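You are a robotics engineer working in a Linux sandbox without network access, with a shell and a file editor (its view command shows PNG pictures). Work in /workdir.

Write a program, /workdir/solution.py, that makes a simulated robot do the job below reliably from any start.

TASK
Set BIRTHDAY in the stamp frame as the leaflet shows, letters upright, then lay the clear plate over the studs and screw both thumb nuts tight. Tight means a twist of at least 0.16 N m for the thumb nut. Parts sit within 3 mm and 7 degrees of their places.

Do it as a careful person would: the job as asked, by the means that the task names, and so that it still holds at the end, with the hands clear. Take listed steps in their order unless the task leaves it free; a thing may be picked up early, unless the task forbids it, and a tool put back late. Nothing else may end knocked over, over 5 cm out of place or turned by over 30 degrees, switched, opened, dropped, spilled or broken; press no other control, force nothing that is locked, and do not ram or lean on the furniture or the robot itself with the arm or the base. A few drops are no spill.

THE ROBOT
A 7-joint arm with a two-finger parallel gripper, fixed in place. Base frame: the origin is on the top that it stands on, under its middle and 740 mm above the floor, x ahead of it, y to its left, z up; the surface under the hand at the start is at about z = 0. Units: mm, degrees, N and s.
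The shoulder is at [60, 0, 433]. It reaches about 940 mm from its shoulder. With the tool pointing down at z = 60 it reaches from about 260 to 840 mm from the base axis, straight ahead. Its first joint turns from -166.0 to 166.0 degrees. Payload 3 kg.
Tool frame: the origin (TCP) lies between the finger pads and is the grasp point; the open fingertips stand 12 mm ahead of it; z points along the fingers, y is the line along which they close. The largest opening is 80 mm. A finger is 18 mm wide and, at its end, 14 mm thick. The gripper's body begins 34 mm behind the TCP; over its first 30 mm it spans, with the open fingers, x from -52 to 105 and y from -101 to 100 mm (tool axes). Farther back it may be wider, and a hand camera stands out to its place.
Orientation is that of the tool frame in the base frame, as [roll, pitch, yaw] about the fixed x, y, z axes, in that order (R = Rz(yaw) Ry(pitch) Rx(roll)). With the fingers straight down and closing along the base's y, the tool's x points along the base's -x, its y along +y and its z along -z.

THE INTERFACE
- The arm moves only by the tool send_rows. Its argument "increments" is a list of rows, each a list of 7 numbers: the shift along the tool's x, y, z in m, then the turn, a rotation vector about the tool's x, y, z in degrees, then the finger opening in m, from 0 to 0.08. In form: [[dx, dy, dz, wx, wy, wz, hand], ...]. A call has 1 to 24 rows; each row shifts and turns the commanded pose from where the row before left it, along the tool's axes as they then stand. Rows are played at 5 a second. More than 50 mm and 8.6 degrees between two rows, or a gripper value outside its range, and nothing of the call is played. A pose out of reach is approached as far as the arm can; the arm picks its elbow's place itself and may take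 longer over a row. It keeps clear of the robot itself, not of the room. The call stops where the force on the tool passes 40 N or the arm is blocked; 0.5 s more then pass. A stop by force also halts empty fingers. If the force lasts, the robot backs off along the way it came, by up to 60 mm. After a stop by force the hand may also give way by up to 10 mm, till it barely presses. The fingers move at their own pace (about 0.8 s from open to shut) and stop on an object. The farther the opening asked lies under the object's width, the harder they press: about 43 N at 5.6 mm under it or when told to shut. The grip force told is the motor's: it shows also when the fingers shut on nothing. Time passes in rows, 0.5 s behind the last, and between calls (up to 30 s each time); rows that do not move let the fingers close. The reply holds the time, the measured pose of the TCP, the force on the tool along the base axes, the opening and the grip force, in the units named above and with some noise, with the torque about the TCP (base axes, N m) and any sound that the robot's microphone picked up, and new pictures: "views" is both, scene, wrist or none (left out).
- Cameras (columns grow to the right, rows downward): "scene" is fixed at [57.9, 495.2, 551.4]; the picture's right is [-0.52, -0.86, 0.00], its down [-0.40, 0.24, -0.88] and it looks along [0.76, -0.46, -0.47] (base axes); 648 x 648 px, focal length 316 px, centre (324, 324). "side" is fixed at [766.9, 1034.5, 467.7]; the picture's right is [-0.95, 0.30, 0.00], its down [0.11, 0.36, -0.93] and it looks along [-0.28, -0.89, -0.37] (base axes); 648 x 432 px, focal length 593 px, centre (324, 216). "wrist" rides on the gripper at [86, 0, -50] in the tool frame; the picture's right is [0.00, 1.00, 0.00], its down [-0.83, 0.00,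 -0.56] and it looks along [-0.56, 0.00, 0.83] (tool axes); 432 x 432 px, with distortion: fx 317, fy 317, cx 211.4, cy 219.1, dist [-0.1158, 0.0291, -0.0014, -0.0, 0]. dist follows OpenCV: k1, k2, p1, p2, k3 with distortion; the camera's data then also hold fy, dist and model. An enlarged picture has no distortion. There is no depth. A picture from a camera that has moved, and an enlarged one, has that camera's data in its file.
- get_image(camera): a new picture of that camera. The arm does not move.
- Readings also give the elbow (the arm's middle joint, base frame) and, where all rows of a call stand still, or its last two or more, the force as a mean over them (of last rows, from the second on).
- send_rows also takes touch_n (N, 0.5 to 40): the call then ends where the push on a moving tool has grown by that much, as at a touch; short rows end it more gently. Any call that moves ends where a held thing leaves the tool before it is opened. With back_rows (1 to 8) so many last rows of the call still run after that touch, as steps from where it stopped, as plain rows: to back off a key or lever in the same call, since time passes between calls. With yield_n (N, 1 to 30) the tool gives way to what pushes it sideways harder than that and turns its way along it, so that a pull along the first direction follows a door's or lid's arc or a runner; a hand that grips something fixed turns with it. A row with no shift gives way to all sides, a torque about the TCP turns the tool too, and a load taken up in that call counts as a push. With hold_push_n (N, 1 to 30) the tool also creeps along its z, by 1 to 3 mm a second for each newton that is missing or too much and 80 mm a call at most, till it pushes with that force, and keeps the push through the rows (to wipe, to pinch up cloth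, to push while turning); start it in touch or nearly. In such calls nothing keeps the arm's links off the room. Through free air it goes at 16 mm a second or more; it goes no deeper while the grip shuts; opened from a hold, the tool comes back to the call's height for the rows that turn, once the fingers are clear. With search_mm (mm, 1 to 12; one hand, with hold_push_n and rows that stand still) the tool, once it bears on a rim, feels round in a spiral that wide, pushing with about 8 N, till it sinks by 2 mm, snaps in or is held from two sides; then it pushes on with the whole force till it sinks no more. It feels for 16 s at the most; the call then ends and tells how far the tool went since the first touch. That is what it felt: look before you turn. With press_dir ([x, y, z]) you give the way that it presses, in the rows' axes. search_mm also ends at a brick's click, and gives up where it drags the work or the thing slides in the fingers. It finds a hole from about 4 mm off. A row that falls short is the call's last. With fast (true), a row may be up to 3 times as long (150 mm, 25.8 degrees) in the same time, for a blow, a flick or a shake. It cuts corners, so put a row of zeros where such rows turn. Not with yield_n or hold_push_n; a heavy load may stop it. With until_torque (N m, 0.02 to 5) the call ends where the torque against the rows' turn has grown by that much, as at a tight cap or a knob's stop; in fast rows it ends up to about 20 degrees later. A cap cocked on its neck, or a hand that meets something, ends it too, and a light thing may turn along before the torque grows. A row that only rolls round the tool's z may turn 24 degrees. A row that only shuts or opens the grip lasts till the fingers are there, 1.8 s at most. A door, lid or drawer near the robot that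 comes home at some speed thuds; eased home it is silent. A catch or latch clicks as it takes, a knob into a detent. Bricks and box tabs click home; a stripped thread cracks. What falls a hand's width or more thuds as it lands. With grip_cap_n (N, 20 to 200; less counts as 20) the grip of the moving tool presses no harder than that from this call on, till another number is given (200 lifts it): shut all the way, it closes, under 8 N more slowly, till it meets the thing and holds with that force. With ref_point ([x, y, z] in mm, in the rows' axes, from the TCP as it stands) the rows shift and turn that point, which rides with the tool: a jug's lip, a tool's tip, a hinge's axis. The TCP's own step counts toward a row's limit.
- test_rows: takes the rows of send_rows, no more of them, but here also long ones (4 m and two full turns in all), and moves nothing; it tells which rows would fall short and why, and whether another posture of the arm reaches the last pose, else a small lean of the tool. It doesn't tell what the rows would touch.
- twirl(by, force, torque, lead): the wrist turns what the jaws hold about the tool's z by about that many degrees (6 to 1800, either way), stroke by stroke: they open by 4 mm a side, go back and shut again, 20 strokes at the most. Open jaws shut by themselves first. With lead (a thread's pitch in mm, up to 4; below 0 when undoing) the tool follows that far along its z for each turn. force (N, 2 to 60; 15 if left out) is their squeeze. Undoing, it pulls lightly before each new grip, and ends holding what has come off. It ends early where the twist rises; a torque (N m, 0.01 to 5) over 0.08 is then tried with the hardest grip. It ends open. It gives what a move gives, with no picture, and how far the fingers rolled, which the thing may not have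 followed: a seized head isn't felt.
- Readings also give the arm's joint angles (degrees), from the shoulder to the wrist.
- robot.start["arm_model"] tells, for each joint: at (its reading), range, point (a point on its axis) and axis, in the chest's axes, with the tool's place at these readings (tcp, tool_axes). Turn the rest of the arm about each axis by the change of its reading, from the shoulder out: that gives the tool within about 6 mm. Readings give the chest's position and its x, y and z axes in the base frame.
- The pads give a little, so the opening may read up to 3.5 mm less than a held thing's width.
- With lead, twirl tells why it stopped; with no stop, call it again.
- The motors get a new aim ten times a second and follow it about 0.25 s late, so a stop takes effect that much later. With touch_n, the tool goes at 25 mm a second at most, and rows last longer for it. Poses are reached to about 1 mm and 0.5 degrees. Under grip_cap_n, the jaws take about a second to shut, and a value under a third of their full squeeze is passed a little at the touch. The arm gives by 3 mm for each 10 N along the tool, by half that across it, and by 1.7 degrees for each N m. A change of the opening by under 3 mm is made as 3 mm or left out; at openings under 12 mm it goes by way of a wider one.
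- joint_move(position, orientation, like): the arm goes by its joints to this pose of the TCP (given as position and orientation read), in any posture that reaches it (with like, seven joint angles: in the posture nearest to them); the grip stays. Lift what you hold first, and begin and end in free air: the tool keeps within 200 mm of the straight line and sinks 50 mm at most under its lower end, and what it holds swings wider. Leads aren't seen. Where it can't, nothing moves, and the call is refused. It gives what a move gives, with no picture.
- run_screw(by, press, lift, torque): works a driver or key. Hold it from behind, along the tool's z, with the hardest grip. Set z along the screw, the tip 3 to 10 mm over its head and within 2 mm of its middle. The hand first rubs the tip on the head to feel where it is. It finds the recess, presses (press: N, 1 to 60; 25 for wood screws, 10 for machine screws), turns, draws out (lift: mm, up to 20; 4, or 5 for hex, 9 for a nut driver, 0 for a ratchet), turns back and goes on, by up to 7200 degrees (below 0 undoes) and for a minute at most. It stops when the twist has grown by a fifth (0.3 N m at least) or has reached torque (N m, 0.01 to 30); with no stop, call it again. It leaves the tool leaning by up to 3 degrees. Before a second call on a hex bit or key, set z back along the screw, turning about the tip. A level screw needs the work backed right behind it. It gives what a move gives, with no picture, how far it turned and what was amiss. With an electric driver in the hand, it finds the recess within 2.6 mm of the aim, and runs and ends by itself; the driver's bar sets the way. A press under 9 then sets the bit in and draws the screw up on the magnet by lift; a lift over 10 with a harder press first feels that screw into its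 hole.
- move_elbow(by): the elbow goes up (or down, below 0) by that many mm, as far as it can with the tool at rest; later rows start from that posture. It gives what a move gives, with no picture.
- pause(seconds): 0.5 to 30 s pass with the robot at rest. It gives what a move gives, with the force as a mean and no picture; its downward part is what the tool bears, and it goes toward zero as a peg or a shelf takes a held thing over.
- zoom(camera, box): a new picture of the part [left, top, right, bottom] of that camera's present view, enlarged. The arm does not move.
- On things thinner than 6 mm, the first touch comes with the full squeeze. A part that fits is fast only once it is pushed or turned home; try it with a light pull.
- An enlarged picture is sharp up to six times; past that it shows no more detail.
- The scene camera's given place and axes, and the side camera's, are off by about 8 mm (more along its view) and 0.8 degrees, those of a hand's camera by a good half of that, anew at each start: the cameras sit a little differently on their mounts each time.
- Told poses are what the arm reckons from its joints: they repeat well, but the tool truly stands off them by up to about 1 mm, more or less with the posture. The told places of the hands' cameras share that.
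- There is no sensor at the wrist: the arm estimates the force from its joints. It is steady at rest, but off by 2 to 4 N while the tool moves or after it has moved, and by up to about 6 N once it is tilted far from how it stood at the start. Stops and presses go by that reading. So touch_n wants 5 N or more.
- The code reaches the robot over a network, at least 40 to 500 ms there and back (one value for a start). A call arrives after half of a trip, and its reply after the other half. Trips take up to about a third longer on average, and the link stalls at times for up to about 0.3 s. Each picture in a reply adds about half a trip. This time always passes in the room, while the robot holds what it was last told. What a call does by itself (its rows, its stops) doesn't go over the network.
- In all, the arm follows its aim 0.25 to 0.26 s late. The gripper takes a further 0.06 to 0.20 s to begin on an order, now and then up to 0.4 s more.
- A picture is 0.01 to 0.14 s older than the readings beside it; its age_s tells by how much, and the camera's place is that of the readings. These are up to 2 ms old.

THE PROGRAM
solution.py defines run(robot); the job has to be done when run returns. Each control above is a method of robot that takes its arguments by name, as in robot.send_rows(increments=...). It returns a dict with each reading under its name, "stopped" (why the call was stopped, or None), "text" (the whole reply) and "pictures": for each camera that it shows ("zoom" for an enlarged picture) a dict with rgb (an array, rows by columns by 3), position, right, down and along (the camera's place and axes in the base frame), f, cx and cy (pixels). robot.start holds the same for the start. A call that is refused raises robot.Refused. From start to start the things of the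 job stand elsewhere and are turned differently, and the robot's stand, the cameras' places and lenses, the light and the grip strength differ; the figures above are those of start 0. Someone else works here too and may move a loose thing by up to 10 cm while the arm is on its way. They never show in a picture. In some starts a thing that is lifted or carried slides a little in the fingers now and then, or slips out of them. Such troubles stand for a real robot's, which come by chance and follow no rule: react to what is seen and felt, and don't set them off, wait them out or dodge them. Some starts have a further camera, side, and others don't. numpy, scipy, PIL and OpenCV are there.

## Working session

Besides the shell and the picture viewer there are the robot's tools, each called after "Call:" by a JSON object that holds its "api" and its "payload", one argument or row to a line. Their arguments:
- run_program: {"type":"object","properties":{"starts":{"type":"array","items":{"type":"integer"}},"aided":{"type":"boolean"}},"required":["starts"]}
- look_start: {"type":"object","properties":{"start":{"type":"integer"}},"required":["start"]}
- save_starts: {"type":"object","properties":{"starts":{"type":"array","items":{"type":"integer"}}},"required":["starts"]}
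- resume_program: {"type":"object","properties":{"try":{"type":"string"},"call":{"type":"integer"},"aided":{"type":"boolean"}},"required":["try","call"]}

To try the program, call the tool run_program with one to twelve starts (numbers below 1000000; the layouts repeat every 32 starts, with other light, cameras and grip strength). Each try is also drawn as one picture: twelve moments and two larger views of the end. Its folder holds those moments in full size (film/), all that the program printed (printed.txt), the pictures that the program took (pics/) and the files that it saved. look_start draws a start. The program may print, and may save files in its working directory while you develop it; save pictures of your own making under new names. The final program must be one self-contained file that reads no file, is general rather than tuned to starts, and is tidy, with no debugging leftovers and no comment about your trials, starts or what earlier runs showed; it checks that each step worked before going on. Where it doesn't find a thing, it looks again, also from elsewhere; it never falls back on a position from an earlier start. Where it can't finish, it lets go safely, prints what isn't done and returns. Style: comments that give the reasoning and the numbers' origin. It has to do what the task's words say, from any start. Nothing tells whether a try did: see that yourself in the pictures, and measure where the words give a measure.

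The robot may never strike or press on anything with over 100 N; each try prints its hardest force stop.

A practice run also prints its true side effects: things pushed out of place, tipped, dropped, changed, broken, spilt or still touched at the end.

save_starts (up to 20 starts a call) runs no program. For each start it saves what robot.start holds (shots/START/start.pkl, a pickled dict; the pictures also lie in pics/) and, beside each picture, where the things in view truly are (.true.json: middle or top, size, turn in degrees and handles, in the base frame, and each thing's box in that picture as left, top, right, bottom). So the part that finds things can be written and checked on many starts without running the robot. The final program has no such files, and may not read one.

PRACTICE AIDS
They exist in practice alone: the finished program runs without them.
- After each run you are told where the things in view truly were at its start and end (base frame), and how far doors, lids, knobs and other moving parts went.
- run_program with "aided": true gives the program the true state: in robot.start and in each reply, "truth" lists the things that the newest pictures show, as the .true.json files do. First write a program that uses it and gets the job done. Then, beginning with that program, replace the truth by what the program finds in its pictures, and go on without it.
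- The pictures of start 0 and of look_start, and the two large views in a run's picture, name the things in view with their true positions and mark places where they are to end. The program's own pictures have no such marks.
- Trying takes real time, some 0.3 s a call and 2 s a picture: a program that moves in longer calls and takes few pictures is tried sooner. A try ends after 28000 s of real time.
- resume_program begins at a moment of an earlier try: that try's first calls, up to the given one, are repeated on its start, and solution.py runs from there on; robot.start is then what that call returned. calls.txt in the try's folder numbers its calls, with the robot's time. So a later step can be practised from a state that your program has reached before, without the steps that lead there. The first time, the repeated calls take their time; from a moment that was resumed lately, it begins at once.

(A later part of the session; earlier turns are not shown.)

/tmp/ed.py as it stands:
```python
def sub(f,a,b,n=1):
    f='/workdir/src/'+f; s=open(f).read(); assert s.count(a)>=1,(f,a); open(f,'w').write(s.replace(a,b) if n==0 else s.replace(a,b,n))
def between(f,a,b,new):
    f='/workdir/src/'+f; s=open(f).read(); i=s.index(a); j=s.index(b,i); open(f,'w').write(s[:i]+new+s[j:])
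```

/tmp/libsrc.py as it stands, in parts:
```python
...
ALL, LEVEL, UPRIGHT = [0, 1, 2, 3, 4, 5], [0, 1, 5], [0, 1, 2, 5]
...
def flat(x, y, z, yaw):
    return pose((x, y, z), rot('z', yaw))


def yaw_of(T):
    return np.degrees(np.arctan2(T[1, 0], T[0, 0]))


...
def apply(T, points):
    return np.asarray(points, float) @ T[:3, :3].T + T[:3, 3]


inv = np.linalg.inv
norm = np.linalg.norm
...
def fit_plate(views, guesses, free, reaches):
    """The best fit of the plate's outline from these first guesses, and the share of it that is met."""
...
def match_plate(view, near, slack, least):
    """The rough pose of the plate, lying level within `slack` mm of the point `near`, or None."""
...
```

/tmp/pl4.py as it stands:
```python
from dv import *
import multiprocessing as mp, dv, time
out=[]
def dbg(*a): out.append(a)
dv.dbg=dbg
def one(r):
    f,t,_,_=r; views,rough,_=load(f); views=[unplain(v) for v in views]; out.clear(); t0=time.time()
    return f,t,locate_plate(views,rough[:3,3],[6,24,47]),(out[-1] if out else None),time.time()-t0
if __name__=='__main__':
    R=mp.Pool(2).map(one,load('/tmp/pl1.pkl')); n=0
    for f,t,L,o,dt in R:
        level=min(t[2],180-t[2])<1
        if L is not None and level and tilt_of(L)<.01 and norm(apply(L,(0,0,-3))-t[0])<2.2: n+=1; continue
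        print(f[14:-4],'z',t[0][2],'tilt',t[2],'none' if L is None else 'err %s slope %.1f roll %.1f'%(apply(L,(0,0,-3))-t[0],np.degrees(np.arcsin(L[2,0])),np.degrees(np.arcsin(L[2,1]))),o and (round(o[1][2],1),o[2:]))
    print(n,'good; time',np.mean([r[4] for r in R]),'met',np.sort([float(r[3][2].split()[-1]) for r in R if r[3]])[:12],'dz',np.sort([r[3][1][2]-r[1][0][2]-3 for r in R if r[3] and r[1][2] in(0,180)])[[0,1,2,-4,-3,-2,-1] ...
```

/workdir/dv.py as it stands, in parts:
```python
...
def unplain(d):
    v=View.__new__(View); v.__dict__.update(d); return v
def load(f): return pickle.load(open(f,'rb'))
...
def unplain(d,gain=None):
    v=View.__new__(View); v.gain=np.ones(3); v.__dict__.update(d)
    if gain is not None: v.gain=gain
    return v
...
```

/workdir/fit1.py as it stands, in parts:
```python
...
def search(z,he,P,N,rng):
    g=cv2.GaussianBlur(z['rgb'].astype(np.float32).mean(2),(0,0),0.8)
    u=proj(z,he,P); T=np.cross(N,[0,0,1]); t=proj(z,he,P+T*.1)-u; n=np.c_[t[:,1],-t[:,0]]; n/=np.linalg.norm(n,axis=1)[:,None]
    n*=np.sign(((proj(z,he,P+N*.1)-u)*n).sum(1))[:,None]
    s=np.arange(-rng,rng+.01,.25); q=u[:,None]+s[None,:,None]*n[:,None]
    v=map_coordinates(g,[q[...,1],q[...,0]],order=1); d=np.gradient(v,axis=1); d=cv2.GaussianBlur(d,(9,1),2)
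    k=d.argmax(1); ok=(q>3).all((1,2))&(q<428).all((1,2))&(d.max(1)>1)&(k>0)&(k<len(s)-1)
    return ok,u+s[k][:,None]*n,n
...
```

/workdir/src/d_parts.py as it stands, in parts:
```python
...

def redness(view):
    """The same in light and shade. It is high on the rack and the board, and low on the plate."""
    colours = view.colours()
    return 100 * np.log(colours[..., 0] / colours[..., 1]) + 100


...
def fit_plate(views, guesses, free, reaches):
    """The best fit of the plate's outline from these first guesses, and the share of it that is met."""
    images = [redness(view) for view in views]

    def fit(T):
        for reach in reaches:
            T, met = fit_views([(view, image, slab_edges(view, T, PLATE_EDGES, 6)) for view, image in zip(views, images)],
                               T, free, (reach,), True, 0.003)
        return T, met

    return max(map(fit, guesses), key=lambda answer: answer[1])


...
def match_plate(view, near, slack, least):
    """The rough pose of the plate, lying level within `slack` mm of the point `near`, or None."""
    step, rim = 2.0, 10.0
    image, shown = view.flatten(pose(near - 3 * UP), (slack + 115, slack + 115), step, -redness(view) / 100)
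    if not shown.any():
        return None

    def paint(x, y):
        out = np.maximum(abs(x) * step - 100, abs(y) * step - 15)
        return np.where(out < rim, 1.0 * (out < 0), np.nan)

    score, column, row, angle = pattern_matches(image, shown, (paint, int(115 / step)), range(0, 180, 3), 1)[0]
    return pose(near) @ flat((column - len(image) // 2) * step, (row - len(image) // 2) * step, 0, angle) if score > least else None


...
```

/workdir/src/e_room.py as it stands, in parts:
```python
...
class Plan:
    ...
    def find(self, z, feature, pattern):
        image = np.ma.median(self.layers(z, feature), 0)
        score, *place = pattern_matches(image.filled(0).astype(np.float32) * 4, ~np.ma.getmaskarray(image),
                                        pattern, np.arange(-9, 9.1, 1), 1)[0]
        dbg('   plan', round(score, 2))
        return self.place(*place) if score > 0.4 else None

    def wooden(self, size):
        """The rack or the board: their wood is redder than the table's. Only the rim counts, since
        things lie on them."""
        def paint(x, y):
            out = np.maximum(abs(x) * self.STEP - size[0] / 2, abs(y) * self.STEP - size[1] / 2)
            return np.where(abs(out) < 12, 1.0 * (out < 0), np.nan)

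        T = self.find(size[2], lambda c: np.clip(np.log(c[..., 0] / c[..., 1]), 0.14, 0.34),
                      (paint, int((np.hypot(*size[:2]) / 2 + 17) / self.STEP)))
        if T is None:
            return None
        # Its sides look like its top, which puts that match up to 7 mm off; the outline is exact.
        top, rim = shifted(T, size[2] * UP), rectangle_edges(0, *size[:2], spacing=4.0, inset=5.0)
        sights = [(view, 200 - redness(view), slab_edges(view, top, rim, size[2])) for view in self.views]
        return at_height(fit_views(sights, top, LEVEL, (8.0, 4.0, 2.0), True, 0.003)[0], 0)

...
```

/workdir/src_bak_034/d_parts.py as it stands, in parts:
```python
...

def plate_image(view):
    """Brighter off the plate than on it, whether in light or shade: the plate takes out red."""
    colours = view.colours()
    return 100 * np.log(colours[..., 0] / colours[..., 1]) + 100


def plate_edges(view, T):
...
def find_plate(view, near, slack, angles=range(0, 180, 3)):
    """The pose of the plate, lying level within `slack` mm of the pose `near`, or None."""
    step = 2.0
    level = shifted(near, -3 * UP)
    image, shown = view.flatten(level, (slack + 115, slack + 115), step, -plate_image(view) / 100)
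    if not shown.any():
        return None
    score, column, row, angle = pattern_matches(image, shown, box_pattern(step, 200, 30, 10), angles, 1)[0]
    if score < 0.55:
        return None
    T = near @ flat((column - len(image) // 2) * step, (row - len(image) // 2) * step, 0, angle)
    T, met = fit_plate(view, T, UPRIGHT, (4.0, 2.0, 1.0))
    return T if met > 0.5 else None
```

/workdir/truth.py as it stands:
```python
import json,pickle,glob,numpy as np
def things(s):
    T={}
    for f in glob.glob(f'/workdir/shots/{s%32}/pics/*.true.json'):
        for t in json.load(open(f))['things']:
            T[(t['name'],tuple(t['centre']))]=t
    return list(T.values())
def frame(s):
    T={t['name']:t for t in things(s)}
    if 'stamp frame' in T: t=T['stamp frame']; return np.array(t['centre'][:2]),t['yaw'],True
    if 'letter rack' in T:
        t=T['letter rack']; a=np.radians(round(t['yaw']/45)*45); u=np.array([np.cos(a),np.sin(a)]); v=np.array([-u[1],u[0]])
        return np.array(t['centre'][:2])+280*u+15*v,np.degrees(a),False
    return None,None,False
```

```bash
cd /workdir && cat src/k_steps.py src/l_turn.py src/m_run.py src/dev.py src/x_all.py src/x_stress.py
```

```text
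# ---------------------------------------------------------------- the pegs
# Places to try round the aim, nearest first, along and across the camera's way. The camera judges
# across it better.
FEELS = ((0, 0), (0.8, 0), (-0.8, 0), (0, 0.7), (0, -0.7), (1.5, 0), (-1.5, 0), (0.9, 0.8), (-0.9, -0.8),
         (0.9, -0.8), (-0.9, 0.8))


def measure_frame(bench, x, half=35.0):
    """The frame's pose as seen from here, `half` mm either way from the point x along it. It has
    0.5 mm of play in its holder, and the arm's own error changes with its posture."""
    arm, T = bench.arm, bench.frame.T
    view = arm.zoom(apply(T, [(x - half, 0, 0), (x + half, 0, 0)]), 26)
    if view is None:
        return T
    if bench.load not in (None, bench.plate):
        view.hidden |= view.outline(apply(arm.T @ bench.load.held, bench.load.points * 1.08))
    fitted, met = refit_frame(view, T, bench.filled, bench.started, LEVEL)
    shift = apply(fitted, (x, 0, 0)) - apply(T, (x, 0, 0))
    dbg('   frame at', x, shift @ T[:3, :3], '%.2f met %.2f' % (yaw_of(inv(T) @ fitted), met))
    if met < 0.5 or norm(shift) > 3:
        return T
    # A short piece of it doesn't tell its turn.
    return fitted if half > 80 else shifted(T, shift)


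def feel_in(bench, tool, above, enough, deep, scale=1.0):
    """Lowers the held part into a hole. `tool` is the hand's pose at the first possible touch; the
    part is in once it is `enough` mm lower, and may go `deep` mm lower. Returns how far it went."""
    arm = bench.arm
    along = unit(tool[:3, 0] * (1, 1, 0))
    for a, b in FEELS:
        aim = shifted(tool, above * UP + scale * (a * along + b * np.cross(UP, along)))
        if not arm.trim(aim):
            raise Trouble('the %s met something on its way: %s' % (bench.load.name, arm.stop))
        before = arm.T[:3, 3] - aim[:3, 3]
        arm.feel_down(arm.T[2, 3] - tool[2, 3] + deep, 7, (0, above + 3))
        depth = tool[2, 3] - arm.T[2, 3]
        dbg('   feel', (a, b), 'before', before, 'after', (arm.T[:3, 3] - aim[:3, 3])[:2], 'depth %.1f' % depth, arm.reply['wrist_force'])
        if not holds(arm, bench.load.grip):
            raise Trouble('the %s has left the fingers' % bench.load.name)
        if depth > enough:
            return depth
        arm.rise(above + depth)
    raise Trouble('the %s does not go in' % bench.load.name)


def height_over(view, T, seat):
    """How far a part that is seen at T stands over its seat, or None if it isn't on the seat's axis.

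    Its seen size tells that, and so does the point where the camera's ray to it passes the axis.
    Each may be 2.5 mm off; their mean is good to 2."""
    if T is None:
        return None
    ray = T[:3, 3] - view.eye
    if unit(ray)[2] < -0.96:
        return None     # within 16 degrees of the axis, the ray doesn't tell
    nearest = view.eye + ray * ((seat[:3, 3] - view.eye)[:2] @ ray[:2]) / (ray[:2] @ ray[:2])
    dbg('   height', nearest - seat[:3, 3], 'free', T[:3, 3] - seat[:3, 3])
    if norm((nearest - seat[:3, 3])[:2]) > 3 or norm(nearest - T[:3, 3]) > 8:
        return None
    return (nearest[2] + T[2, 3]) / 2 - seat[2, 3]


def looks(bench, point, distance=170):
    """Gives the caller a turn to look from where the hand is, and then from three other sides:
    glare bleaches a part from one side only."""
    yield
    for attempt in range(3):
        bench.travel(bench.viewpoint(point, distance, attempt))
        yield


def peg_height(bench, k):
    """How far the peg stands over its seat; None if it isn't upright in its socket."""
    seat = socket(bench.frame.T, k)
    for _ in looks(bench, seat[:3, 3]):
        view = bench.arm.zoom(seat[:3, 3] + 4 * UP, 24)
        T = view and read_letter(view, WORD[k], seat[:3, 3], 14)
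        height = height_over(view, T, seat)
        if height is not None and abs(wrap(yaw_of(T) - yaw_of(seat))) < 12:
            return height
    return None


def peg_is_seated(bench, k):
    height = peg_height(bench, k)
    return height is not None and height < 3.2


def peg_places(frame, k):
    """Where the fingers would meet a neighbour, the peg is let go higher and drops the last bit."""
    return [Place(lift / 8, socket(frame, k, lift)) for lift in (0, 5, 11)]


def set_peg(bench, k):
    arm, peg = bench.arm, bench.pegs[k]
    goals = peg_places(bench.frame.T, k)
    end = carry(bench, fetch(bench, peg, goals), goals, 40)
    frame = measure_frame(bench, SOCKET_X[k])
    # The tip is 33 mm under the top; the stem's shoulder comes 1.5 mm after it.
    entry = PEG_HEIGHT - PEG_TOP
    lift = apply(inv(socket(bench.frame.T, k)), end.place.T[:3, 3])[2]
    feel_in(bench, socket(frame, k, entry) @ inv(peg.held), 2.5, 6, entry - lift)
    let_go(bench, end.opening)
    arm.rise(50)
    if not peg_is_seated(bench, k):
        raise Trouble('the %s is not seated' % peg.name)
    bench.mount(peg, socket(bench.frame.T, k))


# ---------------------------------------------------------------- the plate
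def lay_plate(bench):
    arm, plate = bench.arm, bench.plate
    goals = [Place(0, bench.frame.T @ flat(0, 0, PLATE_TOP, turn)) for turn in plate.turns]
    end = carry(bench, fetch(bench, plate, goals), goals, 30)
    seat = measure_frame(bench, 0, 105) @ inv(bench.frame.T) @ end.place.T
    entry = STUD_TOP - COLLAR_TOP
    # Its holes take the studs' tips from 2 mm off. Caught on one stud, it sinks half way.
    feel_in(bench, shifted(seat, entry * UP) @ inv(plate.held), 3, entry - 2.5, entry + 1, 2)
    let_go(bench, end.opening)
    arm.rise(70)
    for _ in looks(bench, end.place.T[:3, 3], 240):
        view = arm.zoom(apply(end.place.T, plate.points), 10)
        T, met = fit_plate([view], [end.place.T], ALL, (4.0, 2.0, 1.0)) if view else (end.place.T, 0.0)
        off = apply(inv(end.place.T) @ T, [(-STUD_X, 0, 0), (STUD_X, 0, 0)]) - [(-STUD_X, 0, 0), (STUD_X, 0, 0)]
        dbg('   laid', off.ravel(), 'met %.2f' % met)
        if met > 0.5 and abs(off).max() < 3:
            return bench.mount(plate, end.place.T)
    raise Trouble('the plate does not lie flat over both studs')


# ---------------------------------------------------------------- the nuts
TRAVEL = 6.1            # from where the stud's tip takes it; the thread's pitch is 1 mm
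TIGHT = 0.16            # N m, as the task asks
# Measured twists in N m at which the pads slip on a nut: for each newton of squeeze, and how much
# more it is at 110 degrees a second. 30 N thus give 0.27 N m; the thread bears 0.36.
CLUTCH, QUICK_GAIN, NUT_SQUEEZE = 0.009, 0.03, 30


def nut_places(seat, lift, spans):
    return [Place(cost, seat @ flat(0, 0, lift, turn), span) for turn in Nut.turns for span, cost in spans]


def screwed(T, angle, room):
    """A nut's pose after that many degrees clockwise, with `room` mm left to its seat."""
    return T @ flat(0, 0, -min(angle / 360, room), -angle)


def strokes(bench, nut, seat):
    """The grasp and the stance for turning a nut on that seat, or None. Long strokes save time."""
    spans = ((90, 0.5), (135, 0.2), (180, 0))
    # Where the wrist is about straight, the forearm takes half of each roll, and has less room for it.
    straight = abs(nominal_joints(pose(seat[:3, 3], hand(0)))[5]) < 15
    places = nut_places(seat, 0, spans[:1] if straight else spans)
    return Planner(bench.room, nut, [grip for grip in nut.grasps if grip.tool[2, 2] < -0.6]).cheapest(places, places)


def start_nut(bench, nut, x):
    """Sets the nut on the stud's tip and turns it till the thread holds it."""
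    arm = bench.arm
    goals = nut_places(bench.frame.T @ pose((x, 0, NUT_TOP)), TRAVEL, ((90, 0), (45, 0.7)))
    end = carry(bench, fetch(bench, nut, goals), goals, 20)
    tip = pose(apply(measure_frame(bench, x), (x, 0, STUD_TOP + 14)), end.place.T[:3, :3])
    # The nut's boss first feels the tip's height, 5 mm beside the bore. The bore takes the tip from
    # 1.4 mm off, and the nut then sinks by 2.3 mm.
    tool = tip @ inv(nut.held)
    arm.trim(shifted(tool, 3 * UP + 5 * tool[:3, 1]), 0.5)
    arm.feel_down(8, 7, (0, 8))
    dbg('   tip felt', arm.T[2, 3] - tool[2, 3], arm.stop)
    if arm.stop:
        tool = at_height(tool, arm.T[2, 3])
    arm.rise(tool[2, 3] + 2.5 - arm.T[2, 3])
    feel_in(bench, tool, 2, 1.6, 4.5, 1.4)
    # A third of a millimetre keeps a push of 1 N on it.
    T = shifted(pose((arm.T @ nut.held)[:3, 3], tip[:3, :3]), -0.3 * UP)
    arm.play([screwed(T, a, TRAVEL) @ inv(nut.held) for a in np.arange(7.5, end.place.span + 1, 7.5)])
    let_go(bench, end.opening)
    arm.rise(50)
    return T[:2, 3]


def nut_height(bench, seat):
    """How far a nut stands over this seat; None if there is none on the stud."""
    for _ in looks(bench, seat[:3, 3]):
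        view = bench.arm.zoom(seat[:3, 3] + 3 * UP, 24)
        height = view and height_over(view, upright_nut(view, seat[:3, 3] + 3 * UP, 8), seat)
        if height is not None:
            return height
    return None


def released(arm, opening):
    """Opens the fingers and returns the force that they held. The told force drifts by 4 N as the
    arm moves, but is steady while only the fingers do."""
    arm.settle()
    held = np.array(arm.reply['wrist_force'])
    arm.grip(opening)
    arm.settle()
    return held - arm.reply['wrist_force']


def tighten_nut(bench, nut, seat, left):
    """Screws the nut down the `left` mm to its seat, stroke by stroke. Returns the last twist.

    The arm's told twist drifts by more than is asked for, so the pads serve as a clutch: when the
    nut stalls they ride up its knurls, and the opening grows by up to 1.6 mm."""
    arm = bench.arm
    way = strokes(bench, nut, seat)
    if way is None:
        raise Trouble('the hand has no room to turn the ' + nut.name)
    stance, span, drift = way.start, way.start.place.span, np.zeros(3)
    dbg('STROKES span', span, 'lean %d' % tilt_of(stance.tool), 'tool in part', way.grasp.tool[:3, 3], 'opening', stance.opening, 'cost %.1f' % stance.cost, 'cpu %d' % _time.process_time())

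    def tool(angle):
        room = max(left, 0)
        return shifted(screwed(shifted(stance.place.T, room * UP), angle, room) @ way.grasp.tool, drift * angle / span)

    def take():
        if not arm.trim(tool(0), 0.5):
            raise Trouble('the hand met something at the ' + nut.name)
        arm.grip(0, grip_cap_n=NUT_SQUEEZE)

    def turn(angles, **options):
        if not 20 < arm.gap < 25 or not arm.play([tool(a) for a in angles], **options):
            raise Trouble('the %s does not turn as it should; the opening is %.1f mm' % (nut.name, arm.gap))

    def turn_till_slip():
        least = arm.gap
        for angle in range(15, span + 1, 15):
            turn([angle])
            least = min(least, arm.gap)
            if arm.gap > least + 0.5:
                return angle
        return None

    def go_back(angle):
        force = released(arm, stance.opening)
        arm.play([tool(a) for a in range(angle, -1, -15)])
        dbg('   stroke left %.2f' % left, angle, 'open', force, 'drift', drift)
        return force

    bench.travel(shifted(stance.tool, (left + 22) * UP), stance.opening)
    slip = None
    while slip is None:
        # Two turns are to spare, in case the thread took late.
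        if left < -2:
            raise Trouble('the %s does not get tight' % nut.name)
        take()
        if left > span / 360:
            turn(range(15, span + 1, 15))
        else:
            slip = turn_till_slip()
        twist = CLUTCH * arm.reply['finger_force']
        force = go_back(slip or span)
        # The arm strays from its told way by up to 1 mm, and 7 N from the side would tip the frame
        # in its holder. So the next stroke gives way by half of the arm's 0.15 mm a newton.
        drift = np.clip(drift + 0.075 * force * (1, 1, 0), -1.5, 1.5)
        left -= span / 360
    if twist < 1.5 * TIGHT:
        # A weak grip leaves little to spare. In a quick stroke the fingers have no time to give way.
        take()
        turn(np.arange(22.5, 91, 22.5), fast=True)
        dbg('   snap', released(arm, stance.opening))
        arm.grip(stance.opening)
        twist += QUICK_GAIN
    arm.rise(50)
    return twist


def screw_nut(bench, nut, x):
    seat = bench.frame.T @ pose((x, 0, NUT_TOP))
    if x not in bench.started:
        bench.started[x] = start_nut(bench, nut, x)
    seat[:2, 3] = bench.started[x]
    height = nut_height(bench, seat)
    if height is None:
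        del bench.started[x]
        bench.put(nut, None)
        raise Trouble('the %s is not on its stud' % nut.name)
    bench.put(nut, seat)
    # The height is seen to about 1 mm.
    twist = tighten_nut(bench, nut, seat, np.clip(height + 1, 0, TRAVEL - 0.3))
    height = nut_height(bench, seat)
    if height is None or height > 3.2:
        raise Trouble('the %s is tight, but not down on the plate' % nut.name)
    bench.mount(nut, seat)
    return twist


# ---------------------------------------------------------------- turning the frame round
def slide_to_wall(arm, way, most):
    """Moves the held frame sideways till it touches its holder, and eases off."""
    arm.play([shifted(arm.aim, way * s) for s in np.arange(0.6, most, 0.6)], touch_n=6)
    dbg('   wall', arm.T[:3, 3], arm.reply['wrist_force'], bool(arm.stop))
    arm.play([shifted(arm.aim, -0.3 * way)])


def lower_into_holder(bench, seat):
    """The pocket has 0.5 mm of play on a length of 210, which is finer than the camera. So one corner
    dips in well clear of the walls and feels its way to both; then the frame is levelled about it."""
    arm, frame = bench.arm, bench.frame
    # Dipping the end that is nearer to the base leans the hand outward, which helps its reach.
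    end = -np.sign(seat[:2, 0] @ (seat[:2, 3] - SHOULDER[:2]))
    side = -np.sign(seat[:2, 1] @ (seat[:2, 3] - SHOULDER[:2])) or 1
    corner = np.array(FRAME_SIZE) * (end / 2, side / 2, -1)
    along, across = end * seat[:3, 0], side * seat[:3, 1]

    def tool(at, pitch, roll):
        axes = seat[:3, :3] @ rot('y', end * pitch) @ rot('x', -side * roll)
        return pose(at - axes @ corner, axes) @ inv(frame.held)

    # Tilted by 2.5 and 9 degrees and 5 mm deep, the frame's other edges clear the rim by 2 mm.
    at = apply(seat, corner) - 4 * along - 3 * across + (POCKET_DEPTH - 5) * UP
    if not arm.trim(tool(at + 14 * UP, 2.5, 9), 0.4) or arm.feel_down(14, 8, (7, 14)) < 11:
        raise Trouble('the frame met the rim of its holder')
    slide_to_wall(arm, along, 9)
    slide_to_wall(arm, across, 7.5)
    at = apply(arm.aim @ frame.held, corner)
    dbg('   corner', (at - apply(seat, corner)) @ seat[:3, :3])
    arm.play([tool(at, 2.5, roll) for roll in (7.5, 6, 4.5, 3, 1.5, 0)] + [tool(at, pitch, 0) for pitch in (2, 1.5, 1, 0.5, 0)],
             touch_n=12)
    arm.feel_down(8, 7, (0, 8))
    height = (arm.T @ frame.held - seat)[2, 3]
    dbg('   lowered', height, arm.reply['wrist_force'])
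    if height > 2.5:
        raise Trouble('the frame stays %.0f mm over the floor of its holder' % height)


def turn_frame(bench, seat):
    """Lifts the frame out of its holder and puts it back the other way round, at `seat`."""
    arm, frame = bench.arm, bench.frame
    goals = [Place(0, seat)]
    end = carry(bench, fetch(bench, frame, goals), goals, 35)
    lower_into_holder(bench, seat)
    let_go(bench, end.opening)
    bench.put(frame, seat)
    arm.rise(frame.hover)
    for _ in looks(bench, seat[:3, 3], 220):
        T = bench.read_frame(seat)
        if T is not None and abs((T - seat)[2, 3]) < 2 and norm((T - seat)[:3, 3]) < 4:
            return
    bench.put(frame, T)
    raise Trouble('the frame does not sit in its holder')


# ---------------------------------------------------------------- the job
def is_reversed(bench):
    return bench.frame.T[:2, 0] @ bench.home[:2, 0] < 0


def reverse_frame(bench):
    """Brings the frame's far end within reach, or puts it back as it was."""
    insist(bench, turn_frame, bench.home if is_reversed(bench) else bench.home @ flat(0, 0, 0, 180))


def set_word(bench):
    """Sets the pegs from the nearer end on, so that each has one neighbour at most. Then it reads
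    them all again, since the fingers may have upset that neighbour."""
    order = sorted((range(8), range(7, -1, -1)), key=lambda ks: radius(socket(bench.frame.T, ks[0])[:3, 3]))[0]
    for _ in range(3):
        for k in order:
            if k in bench.filled:
                continue
            places = peg_places(bench.frame.T, k)
            way = Planner(bench.room, bench.pegs[k]).cheapest(places, places)
            dbg('SOCKET', k, way and round(way.end.cost, 1))
            if len(bench.filled) >= 3 and (way is None or way.end.cost > 2.5) \
                    and radius(places[0].T[:3, 3]) > radius(bench.home[:3, 3]):
                checkpoint(bench, 'before turn')
                reverse_frame(bench)
            insist(bench, set_peg, k)
        bench.travel(bench.viewpoint(bench.frame.T[:3, 3], 220, 0))
        upset = [k for k in order if not peg_is_seated(bench, k)]
        if not upset:
            return
        for k in upset:
            bench.mount(bench.pegs[k], None)
    raise Trouble('the pegs do not stay in their sockets')


def screw_nuts(bench):
    """The nearer nut comes first: it holds the plate, should the frame have to be turned round."""
    def seat(x):
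        return bench.frame.T @ pose((x, 0, NUT_TOP))

    for nut, x in zip(bench.nuts, sorted((-STUD_X, STUD_X), key=lambda x: radius(seat(x)[:3, 3]))):
        if bench.started and strokes(bench, nut, seat(x)) is None:
            reverse_frame(bench)
            checkpoint(bench, 'turned')
        twist = insist(bench, screw_nut, nut, x)
        print('The %s is tight: the pads slipped on it at about %.2f N m.' % (nut.name, twist))
        checkpoint(bench, 'nut')
    if is_reversed(bench):
        reverse_frame(bench)


def withdraw(arm, bench):
    """Leaves the hand empty and high over the work."""
    if bench and bench.load:
        try:
            recover(bench)
        except Trouble:
            # It is set down where it is, on whatever is under it.
            arm.feel_down(arm.T[2, 3], 6)
    arm.grip(max(arm.opening, arm.gap + 8 * (arm.opening == 0)))
    arm.straight(reachable(at_height(arm.aim, max(arm.aim[2, 3], 200))), 30)


def run(robot):
    arm, bench = Arm(robot), None
    steps = [('set the word', set_word), ('lay the plate', lambda bench: insist(bench, lay_plate)),
             ('tighten both nuts', screw_nuts)]
    try:
        bench = Bench(arm, calibrate(arm, find_frame(arm)))
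        bench.survey()
        while steps:
            checkpoint(bench, steps[0][0])
            steps[0][1](bench)
            steps.pop(0)
        print('%s is set, the plate is on and both nuts are tight.' % WORD)
    except (Trouble, robot.Refused) as trouble:
        print('Not done: %s. The reason: %s.' % (', '.join(name for name, _ in steps), trouble))
    withdraw(arm, bench)


# ---- development harness
import pickle as _pickle, time as _time, traceback as _tb
np.set_printoptions(precision=2, suppress=True, linewidth=170)
_log = None
def dbg(*a):
    print(*a, file=_log, flush=True)
def _short(r):
    keys=('clock','position','orientation','wrist_force','moment','finger_gap','finger_force','joint angles','elbow','chest position','chest axes','mean force')
    ex=[l[:150] for l in r['text'].split('\n') if l.split(':')[0] not in keys and not l.startswith(('joints allow','stopped in'))]
    return f"t{r['clock']} p{r['position']} o{r['orientation']} F{r['wrist_force']} Mz{r['moment'][2]} g{r['finger_gap']}/{r['finger_force']} q{[int(q) for q in r['joint angles']]} {(r['stopped'] or '')[:110]} {ex or ''}"
class Spy:
    def __init__(s, robot): s._r=robot; s.start=robot.start; s.Refused=robot.Refused; s.n=0; s.truth={}; s.last=[]
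    def __getattr__(s, name):
        def call(**k):
            r=getattr(s._r,name)(**k); s.n+=1
            if r.get('truth'):
                s.last=r['truth']
                open('truth.txt','a').write('%d %s\n'%(s.n,'; '.join(' '.join(str(v) for k,v in t.items() if k in('name','centre','yaw','tilt')) for t in s.last)))
            for t in r.get('truth',[]): s.truth[t['name']]=t
            if 'clock' in r: dbg('   .',s.n,name[:5],len(k.get('increments',[])),{a:b for a,b in k.items() if a!='increments'} or '',_short(r))
            elif name=='test_rows': dbg('   .',s.n,name,r['text'][:300])
            else: dbg('   .',s.n,name)
            return r
        return call
def _dev(robot, f):
    global _log
    _log=open('log.txt','w'); t=_time.time()
    try: f(Spy(robot))
    except Exception:
        dbg(_tb.format_exc()); print(_tb.format_exc()[-400:])
    dbg('real time',int(_time.time()-t),'cpu',int(_time.process_time()))
def keep(name, obj):
    _pickle.dump(obj, open(name+'.pkl','wb'))
def plain(v):
    return dict(vars(v))
def _register():
    import sys,types
    m=types.ModuleType(Bench.__module__); m.__dict__.update(globals()); sys.modules[Bench.__module__]=m
def checkpoint(b,tag=''):
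    _register()
    class P(_pickle.Pickler):
        def persistent_id(s,o): return 'robot' if isinstance(o,Spy) else None
    P(open('ck%d.pkl'%b.arm.robot.n,'wb')).dump(b); dbg('CHECKPOINT',b.arm.robot.n,tag)
def restore(robot,f):
    class U(_pickle.Unpickler):
        def persistent_load(s,p): return robot
        def find_class(s,m,n): return globals()[n] if n in globals() and m.split('.')[0] not in('numpy','scipy','collections') else super().find_class(m,n)
    b=U(open('/workdir/runs/'+f,'rb')).load(); robot.n=int(f.split('ck')[-1][:-4]); return b
def auto_restore(robot):
    r=robot._r.pause(seconds=0.5)
    c=[(l.split()[0],) for l in open('/workdir/resume.txt') if abs(float(l.split()[1])-r['clock'])<5]
    f=min(c,key=lambda f: norm(restore(robot,f[0]).arm.T[:3,3]-r['position']))[0]
    b=restore(robot,f); robot.n+=1; b.arm.note(r); dbg('RESTORED',f); return b

_run=run
def run(robot): _dev(robot,_run)

# dev only: lets parts fall on their way, as the real slips do
import random as _random
_run=run
_travel=Bench.travel
_drops=collections.Counter()
def _dropping(self,T,opening=None):
    arm=self.arm; part=self.load
    if part is not None and part is not self.frame and getattr(part,'fresh',False):
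        part.fresh=False
        if _drops[part.name]<1 and (part is self.plate or sum(_drops.values())<4 and _random.random()<0.3):
            _drops[part.name]+=1
            route=self.room.route(arm.aim,T,arm.gap,part.outline(part.held))+[T]
            k=min(len(route),_random.choice([3,4,5,6,7,8,11,30]))
            arm.play(route[:k])
            n=min(len(route)-k,3)
            if n: arm.play(route[k:k+n],part.grip.width+12)
            else: arm.grip(part.grip.width+12)
            arm.grip(0)
            dbg('FORCED DROP',part.name,arm.T[:3,3],k,len(route))
            raise Trouble('forced drop')
    return _travel(self,T,opening)
Bench.travel=_dropping
_pick=pick
def pick(bench,part,move):
    _pick(bench,part,move); part.fresh=True
def run(robot):
    _random.seed(int(robot.start['pictures']['wrist']['rgb'].sum()))
    _dev(robot,_run)
```

```bash
cd /workdir && export PYTHONPATH=/workdir:/tmp:$PYTHONPATH && cat dv.py build.sh && (time python /tmp/pl4.py) 2>&1 | tail -40
```

```text
# offline loader: builds the library parts as a module
import glob,pickle,numpy as np,cv2
_src=''.join(open(f).read() for f in sorted(glob.glob('/workdir/src/[a-m]_*.py')))
exec(compile(_src,'libsrc','exec'))
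open('/tmp/libsrc.py','w').write(_src)
import truth
np.set_printoptions(precision=2,suppress=True,linewidth=170)
def dbg(*a): print(*a)
def keep(*a): pass
def unplain(d):
    v=View.__new__(View); v.__dict__.update(d); return v
def load(f): return pickle.load(open(f,'rb'))
def save(f,img):
    if img.ndim==2: img=np.dstack([img]*3)
    cv2.imwrite(f,np.clip(img,0,255).astype(np.uint8)[...,::-1])
import json
def picfile(f):
    d=json.load(open(f[:-4]+'.json')); d['rgb']=cv2.imread(f)[...,::-1].copy(); return d
def surveys():
    out={}
    for f in sorted(glob.glob('/workdir/runs/01[1-9]_start*/survey.pkl')): out[int(f.split('start')[1].split('/')[0])]=f[:-10]
    return out
def unplain(d,gain=None):
    v=View.__new__(View); v.gain=np.ones(3); v.__dict__.update(d)
    if gain is not None: v.gain=gain
    return v
def gain_of(S,frame):
    px=[]
    for w,_,_ in S:
        im,sh=unplain(w).flatten(frame@pose((-80,-140,-28.5)),(200,70),4); p=im[sh]; px.append(p[p.max(1)<250])
    px=np.vstack(px).astype(float)+1; return TABLE_COLOUR/np.median(px/px[:,1:2],0)
LET=dict(zip('red orange yellow green teal blue purple pink'.split(),'BIRTHDAY'))
def draw(im,v,T,bodies,c=(0,255,0)):
    for b in bodies:
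        cv2.polylines(im,[cv2.convexHull((v.project(apply(T,b))*8).astype(np.int32))],True,c,1,cv2.LINE_AA,3)
def grid(r,c): r=r+[r[0]*0]*(-len(r)%c); return np.vstack([np.hstack(r[i:i+c]) for i in range(0,len(r),c)])
import pickle as _p, time as _time
def bench_of(f):
    class U(_p.Unpickler):
        def persistent_load(s,p): return None
        def find_class(s,m,n): return globals()[n] if n in globals() and m.split('.')[0] not in('numpy','scipy','collections') else super().find_class(m,n)
    return U(open('/workdir/runs/'+f,'rb')).load()
#!/bin/bash
# build.sh x_file : dev build
cd /workdir; cat src/[a-m]_*.py src/dev.py src/$1.py > solution.py; python3 -c "import ast;ast.parse(open('solution.py').read())"
1/plate1871 z 8.0 tilt 21.0 err [1.06 1.09 0.2 ] slope 0.1 roll -23.1 (np.float64(11.0), ('yaw 44.8 tilt 23.1 met 0.92', 3))
1/plate1895 z 7.0 tilt 18.0 err [0.3  0.74 1.16] slope 0.1 roll -20.4 (np.float64(11.0), ('yaw 45.1 tilt 20.5 met 0.93', 3))
16/plate1100 z 29.0 tilt 5.0 err [0.08 0.17 0.81] slope -4.4 roll -1.9 (np.float64(32.8), ('yaw 43.8 tilt 4.8 met 0.85', 3))
16/plate1459 z 6.0 tilt 168.0 err [1.   0.47 1.24] slope -0.3 roll 13.2 (np.float64(10.2), ('yaw 45.5 tilt 13.2 met 0.73', 3))
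21/plate281 z 6.0 tilt 8.0 err [-0.78  1.41  1.25] slope -1.0 roll 6.1 (np.float64(10.2), ('yaw 36.2 tilt 6.2 met 0.68', 3))
30/plate349 z 22.0 tilt 11.0 err [ 0.23 -0.76  0.91] slope -10.9 roll 3.5 (np.float64(25.9), ('yaw 89.4 tilt 11.5 met 0.85', 3))
30/plate491 z 6.0 tilt 13.0 err [-0.62 -0.1   1.47] slope -0.7 roll 13.0 (np.float64(10.4), ('yaw 89.2 tilt 13.0 met 0.80', 3))
4/plate690 z 15.0 tilt 90.0 err [-2.77  1.11  5.37] slope -2.6 roll 50.5 (np.float64(22.3), ('yaw 45.6 tilt 50.6 met 0.57', 3))
62 good; time 2.1432894706726073 met [0.57 0.65 0.65 0.66 0.66 0.66 0.66 0.67 0.67 0.67 0.68 0.68] dz [0. 0. 0. 0. 0. 0. 0.]

real	1m17.303s
user	2m23.219s
sys	0m0.539s
```

```bash
cd /workdir && export PYTHONPATH=/workdir:/tmp:$PYTHONPATH && cat /tmp/pl1.py | head -40; ls runs/038_*/plate*.pkl | wc -l; python -c "
from dv import *
print(load('/tmp/pl1.pkl')[0][:2])"; tail -n 2 runs/038_start58/truth.txt | cut -c1-600
```

```text
from dv import *
import re,multiprocessing as mp
def dbg(*a): pass
import dv; dv.dbg=dbg
def tr(d,n):
    best=None
    for l in open(d+'/truth.txt'):
        k=int(l.split()[0])
        if k>n: break
        m=re.search(r'clear clamp plate \[([^\]]*)\] (\S+) ([^;\s]+)',l)
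        if m: best=(np.array(eval(m[1])),float(m[2]),float(m[3]))
    return best
def one(f):
    d,n=f.rsplit('/',1); n=int(n[5:-4]); views,rough,T=load(f); views=[unplain(v) for v in views]
    L=leaning_plate(views,rough[:3,3]); return f,tr(d,n),L,T
if __name__=='__main__':
    fs=sorted(glob.glob('runs/036_start*/plate*.pkl'),key=lambda f:(f.split('/')[1],int(f.split('plate')[1][:-4])))
    keepf=[];last=None
    for f in fs:
        t=tr(f.rsplit('/',1)[0],int(f.split('plate')[1][:-4]))
        if last is None or norm(t[0]-last[0])>45 or abs(t[2]-last[2])>2 or abs(t[0][2]-last[0][2])>0.5: keepf.append(f); last=t
    print(len(keepf))
    R=mp.Pool(8).map(one,keepf); pickle.dump(R,open('/tmp/pl1.pkl','wb'))
    for f,t,L,T in R:
        s='none' if L is None else 'err %s slope %.1f roll %.1f low %.1f'%(apply(L,(0,0,-3))-t[0],np.degrees(np.arcsin(L[2,0])),np.degrees(np.arcsin(L[2,1])),apply(L,PLATE)[:,2].min())
        print(f[14:-4],'z',t[0][2],'tilt',t[2],s,'| level',None if T is None else (apply(T,(0,0,-3))-t[0]).round(0))
68
('runs/036_start0/plate89.pkl', (array([606.,  88.,  21.]), -133.0, 0.0))
583 teal letter peg [205.0, 364.0, 25.0] -89.0 0; red letter peg [205.0, 431.0, 25.0] -90.0 0; pink letter peg [205.0, 313.0, 25.0] -89.0 0; green letter peg [205.0, 380.0, 25.0] -90.0 0; purple letter peg [206.0, 329.0, 25.0] -90.0 0; yellow letter peg [205.0, 398.0, 25.0] -89.0 0; orange letter peg [206.0, 415.0, 25.0] -90.0 0; blue letter peg [205.0, 346.0, 25.0] -90.0 0; clear clamp plate [205.0, 372.0, 44.0] -90.0 0; thumb nut [395.0, 466.0, 7.0] 171.0 0; thumb nut [274.0, 228.0, 7.0] 36.0 0; stamp frame [205.0, 372.0, 34.0] -90.0 0; clamp board [330.0, 503.0, 9.0] -90.0 0; birthday stamp
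584 teal letter peg [205.0, 364.0, 25.0] -89.0 0; red letter peg [205.0, 431.0, 25.0] -90.0 0; pink letter peg [205.0, 313.0, 25.0] -89.0 0; green letter peg [205.0, 380.0, 25.0] -90.0 0; purple letter peg [206.0, 329.0, 25.0] -90.0 0; yellow letter peg [205.0, 398.0, 25.0] -89.0 0; orange letter peg [206.0, 415.0, 25.0] -90.0 0; blue letter peg [205.0, 346.0, 25.0] -90.0 0; clear clamp plate [205.0, 372.0, 44.0] -90.0 0; thumb nut [395.0, 466.0, 7.0] 171.0 0; thumb nut [274.0, 228.0, 7.0] 36.0 0; stamp frame [205.0, 372.0, 34.0] -90.0 0; clamp board [330.0, 503.0, 9.0] -90.0 0; birthday stamp
```

```bash
cd /workdir && export PYTHONPATH=/workdir:/tmp:$PYTHONPATH && cp -r src src_bak_038 && cat > /tmp/pl8.py <<'E'
from dv import *
import re
def tr(d,n):
    best=None
    for l in open(d+'/truth.txt'):
        k=int(l.split()[0])
        if k>n: break
        m=re.search(r'clear clamp plate \[([^\]]*)\] (\S+) ([^;\s]+)',l)
        if m: best=(np.array(eval(m[1])),float(m[2]),float(m[3]))
    return best
fs=sorted(glob.glob('runs/038_start*/plate*.pkl'),key=lambda f:(f.split('/')[1],int(f.split('plate')[1][:-4])))
R=[];last=None;cnt=0
for f in fs:
    t=tr(f.rsplit('/',1)[0],int(f.split('plate')[1][:-4]))
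    new=last is None or norm(t[0]-last[0])>25 or abs(t[2]-last[2])>2 or abs(t[0][2]-last[0][2])>0.5
    cnt=0 if new else cnt+1
    if new or t[0][2]>30 and cnt<3: R.append((f,t,None,None)); last=t
print(len(R)); pickle.dump(R,open('/tmp/pl8.pkl','wb'))
E
python /tmp/pl8.py
cat > /tmp/e1.py <<'E'
from ed import *
sub('d_parts.py','''def redness(view):
    """The same in light and shade. It is high on the rack and the board, and low on the plate."""
    colours = view.colours()
    return 100 * np.log(colours[..., 0] / colours[..., 1]) + 100
''','''def plate_image(view):
    """Darker where green outweighs red and blue. It does by 10 % on the plate, in light and shade
    alike, by 3 % on the table, and not at all on wood and on the holder."""
    red, green, blue = cv2.split(view.colours())
    return 120 - 300 * np.clip((green - (red + blue) / 2) / (green + 12), 0, 0.12)
''')
sub('d_parts.py','images = [redness(view) for view in views]','images = [plate_image(view) for view in views]')
sub('d_parts.py','-redness(view) / 100','-plate_image(view) / 100')
sub('e_room.py','''        T = self.find(size[2], lambda c: np.clip(np.log(c[..., 0] / c[..., 1]), 0.14, 0.34),
                      (paint, int((np.hypot(*size[:2]) / 2 + 17) / self.STEP)))''','''        def redness(colours):
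            return np.log(colours[..., 0] / colours[..., 1])

        T = self.find(size[2], lambda colours: np.clip(redness(colours), 0.14, 0.34),
                      (paint, int((np.hypot(*size[:2]) / 2 + 17) / self.STEP)))''')
sub('e_room.py','200 - redness(view), ','100 - 100 * redness(view.colours()), ')
E
python /tmp/e1.py; sed -i "s#load('/tmp/pl1.pkl')#load('/tmp/pl1.pkl')+load('/tmp/pl8.pkl')#; s#\[6,24,47\]#[6,15,24,47,54,61]#; s#f\[14:-4\]#f[5:-4]#" /tmp/pl4.py; (time python /tmp/pl4.py) 2>&1 | tail -40
```

```text
33
036_start1/plate1871 z 8.0 tilt 21.0 err [-0.14  1.69  4.  ] slope 0.0 roll 0.0 (np.float64(15.0), ('yaw 44.9 tilt 0.0 met 0.72', 3))
036_start1/plate1895 z 7.0 tilt 18.0 err [-0.32  1.51  5.  ] slope 0.0 roll 0.0 (np.float64(15.0), ('yaw 45.1 tilt 0.0 met 0.75', 3))
036_start16/plate1100 z 29.0 tilt 5.0 err [0.25 0.39 0.67] slope -4.5 roll -1.4 (np.float64(32.7), ('yaw 43.7 tilt 4.7 met 0.90', 3))
036_start16/plate1459 z 6.0 tilt 168.0 err [1.17 0.35 1.37] slope -0.2 roll 13.7 (np.float64(10.3), ('yaw 45.6 tilt 13.7 met 0.93', 3))
036_start21/plate281 z 6.0 tilt 8.0 err [-0.94  1.39  0.87] slope -0.7 roll 7.7 (np.float64(9.8), ('yaw 36.3 tilt 7.8 met 0.88', 3))
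036_start30/plate349 z 22.0 tilt 11.0 err [ 0.26 -0.57  0.73] slope -10.9 roll 0.9 (np.float64(25.7), ('yaw 89.4 tilt 10.9 met 0.90', 3))
036_start30/plate491 z 6.0 tilt 13.0 err [-0.33 -0.17  1.61] slope -0.4 roll 15.0 (np.float64(10.5), ('yaw 89.2 tilt 15.0 met 0.88', 3))
036_start4/plate690 z 15.0 tilt 90.0 err [-12.96  11.49 -19.2 ] slope 3.1 roll -28.8 (np.float64(-1.6), ('yaw 44.3 tilt 29.0 met 0.52', 3))
038_start44/plate419 z 20.0 tilt 3.0 err [0.38 0.33 1.06] slope 3.1 roll -5.5 (np.float64(24.0), ('yaw 125.5 tilt 6.3 met 0.83', 3))
038_start53/plate623 z 41.0 tilt 50.0 err [ 27.48  24.41 -13.13] slope 0.2 roll 80.3 (np.float64(28.4), ('yaw 44.8 tilt 80.3 met 0.52', 3))
038_start53/plate638 z 41.0 tilt 50.0 err [ 26.5   23.56 -12.79] slope -0.1 roll 79.8 (np.float64(28.7), ('yaw 44.8 tilt 79.8 met 0.54', 3))
038_start53/plate653 z 41.0 tilt 50.0 err [ 35.63  33.36 -11.72] slope -0.6 roll 78.7 (np.float64(29.9), ('yaw 44.5 tilt 78.7 met 0.55', 3))
038_start58/plate457 z 44.0 tilt 0.0 none (np.float64(15.7), ('yaw 89.8 tilt 15.4 met 0.45', 3))
038_start58/plate490 z 44.0 tilt 0.0 err [-7.66 49.66 42.84] slope 0.2 roll 87.8 (np.float64(86.7), ('yaw 90.2 tilt 87.8 met 0.52', 3))
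038_start60/plate362 z 15.0 tilt 10.0 err [-1.12  0.38  1.02] slope 5.9 roll -11.0 (np.float64(18.9), ('yaw 144.8 tilt 12.6 met 0.93', 3))
038_start62/plate376 z 44.0 tilt 0.0 none (np.float64(17.1), ('yaw 89.9 tilt 9.5 met 0.39', 3))
038_start62/plate392 z 44.0 tilt 0.0 err [164.49  90.61 -14.22] slope 4.1 roll -43.0 (np.float64(32.0), ('yaw 93.2 tilt 43.3 met 0.52', 3))
038_start63/plate360 z 44.0 tilt 0.0 none (np.float64(108.3), ('yaw 90.1 tilt 10.5 met 0.33', 3))
038_start63/plate375 z 44.0 tilt 0.0 none (np.float64(6.0), ('yaw 89.9 tilt 0.0 met 0.42', 3))
84 good; time 1.9559754283682813 met [0.33 0.39 0.42 0.45 0.52 0.52 0.52 0.52 0.54 0.55 0.67 0.71] dz [-41.   -31.26 -29.88   0.     0.    39.72  61.3 ]

real	1m41.885s
user	3m20.175s
sys	0m0.122s
```

```bash
cd /workdir && export PYTHONPATH=/workdir:/tmp:$PYTHONPATH && cat > /tmp/pl9.py <<'E'
from dv import *
import dv
ims=[]
for f,t,_,_ in load('/tmp/pl8.pkl'):
    if t[0][2]<40: continue
    views,rough,_=load(f); views=[unplain(v) for v in views]
    seat=flat(*t[0][:2],47,t[1])
    print(f[5:-4],t,'rough',rough[:3,3],round(yaw_of(rough)),[ (apply(inv(seat),T[:3,3]).round(),round(fit_plate([v],[seat],ALL,(4.,2.,1.))[1],2)) for v in views for T in [match_plate(v,rough[:3,3],60,0.0)]])
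E
python /tmp/pl9.py
```

```text
038_start53/plate623 (array([466., 156.,  41.]), -135.0, 50.0) rough [422.9 187.   20. ] 45 [(array([-73.,   7., -27.]), np.float64(0.18)), (array([-23.,  -7., -27.]), np.float64(0.69)), (array([ 24., -71., -27.]), np.float64(0.14))]
038_start53/plate638 (array([466., 156.,  41.]), -135.0, 50.0) rough [422.8  184.96  20.  ] 45 [(array([-73.,   7., -27.]), np.float64(0.18)), (array([-22.,  -7., -27.]), np.float64(0.67)), (array([ 23., -69., -27.]), np.float64(0.21))]
038_start53/plate653 (array([466., 156.,  41.]), -135.0, 50.0) rough [423.86 186.16  20.  ] 45 [(array([-72.,   7., -27.]), np.float64(0.21)), (array([-24.,  -7., -27.]), np.float64(0.7)), (array([ 18., -70., -27.]), np.float64(0.21))]
038_start58/plate457 (array([205., 372.,  44.]), -90.0, 0.0) rough [209.7 324.7  20. ] 90 [(array([ -3.,   5., -27.]), np.float64(0.95)), (array([-51., -19., -27.]), np.float64(0.63)), (array([ 35., 169., -27.]), np.float64(0.73))]
038_start58/plate475 (array([205., 372.,  44.]), -90.0, 0.0) rough [208.89 325.57  20.  ] 90 [(array([ -4.,   4., -27.]), np.float64(0.94)), (array([-52., -18., -27.]), np.float64(0.67)), (array([ 34., 168., -27.]), np.float64(0.73))]
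038_start58/plate490 (array([205., 372.,  44.]), -90.0, 0.0) rough [168.01 382.29  20.  ] 90 [(array([-72.,   9., -27.]), np.float64(0.85)), (array([-44., -13., -27.]), np.float64(0.73)), (array([ 60.,  35., -27.]), np.float64(0.66))]
038_start62/plate361 (array([206., 322.,  44.]), -90.0, 0.0) rough [209.6 274.6  20. ] 90 [(array([  3.,  -0., -27.]), np.float64(0.95)), (array([ 97., -96., -27.]), np.float64(0.66)), (array([ 65.,  12., -27.]), np.float64(0.69))]
038_start62/plate376 (array([206., 322.,  44.]), -90.0, 0.0) rough [241.6 324.6  20. ] 90 [(array([-65., -20., -27.]), np.float64(0.64)), (array([ 65.,  10., -27.]), np.float64(0.85)), (array([ 51., -14., -27.]), np.float64(0.6))]
038_start62/plate392 (array([206., 322.,  44.]), -90.0, 0.0) rough [209.28 366.53  20.  ] 90 [(array([-63.,   5., -27.]), np.float64(0.92)), (array([-67., -15., -27.]), np.float64(0.63)), (array([-61., 169., -27.]), np.float64(0.66))]
038_start63/plate345 (array([254., 272.,  44.]), -91.0, 0.0) rough [258.1 220.1  20. ] 90 [(array([  4.,   2., -27.]), np.float64(0.91)), (array([-44., -21., -27.]), np.float64(0.61)), (array([ 66.,   9., -27.]), np.float64(0.88))]
038_start63/plate360 (array([254., 272.,  44.]), -91.0, 0.0) rough [258.18 315.75  20.  ] 90 [(array([-64.,   3., -27.]), np.float64(0.9)), (array([-64., -13., -27.]), np.float64(0.65)), (array([ 70.,  15., -27.]), np.float64(0.7))]
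038_start63/plate375 (array([254., 272.,  44.]), -91.0, 0.0) rough [290.18 271.75  20.  ] 90 [(array([-65.,  67., -27.]), np.float64(0.62)), (array([ 68.,   9., -27.]), np.float64(0.79)), (array([ -7.,  56., -27.]), np.float64(0.63))]
```

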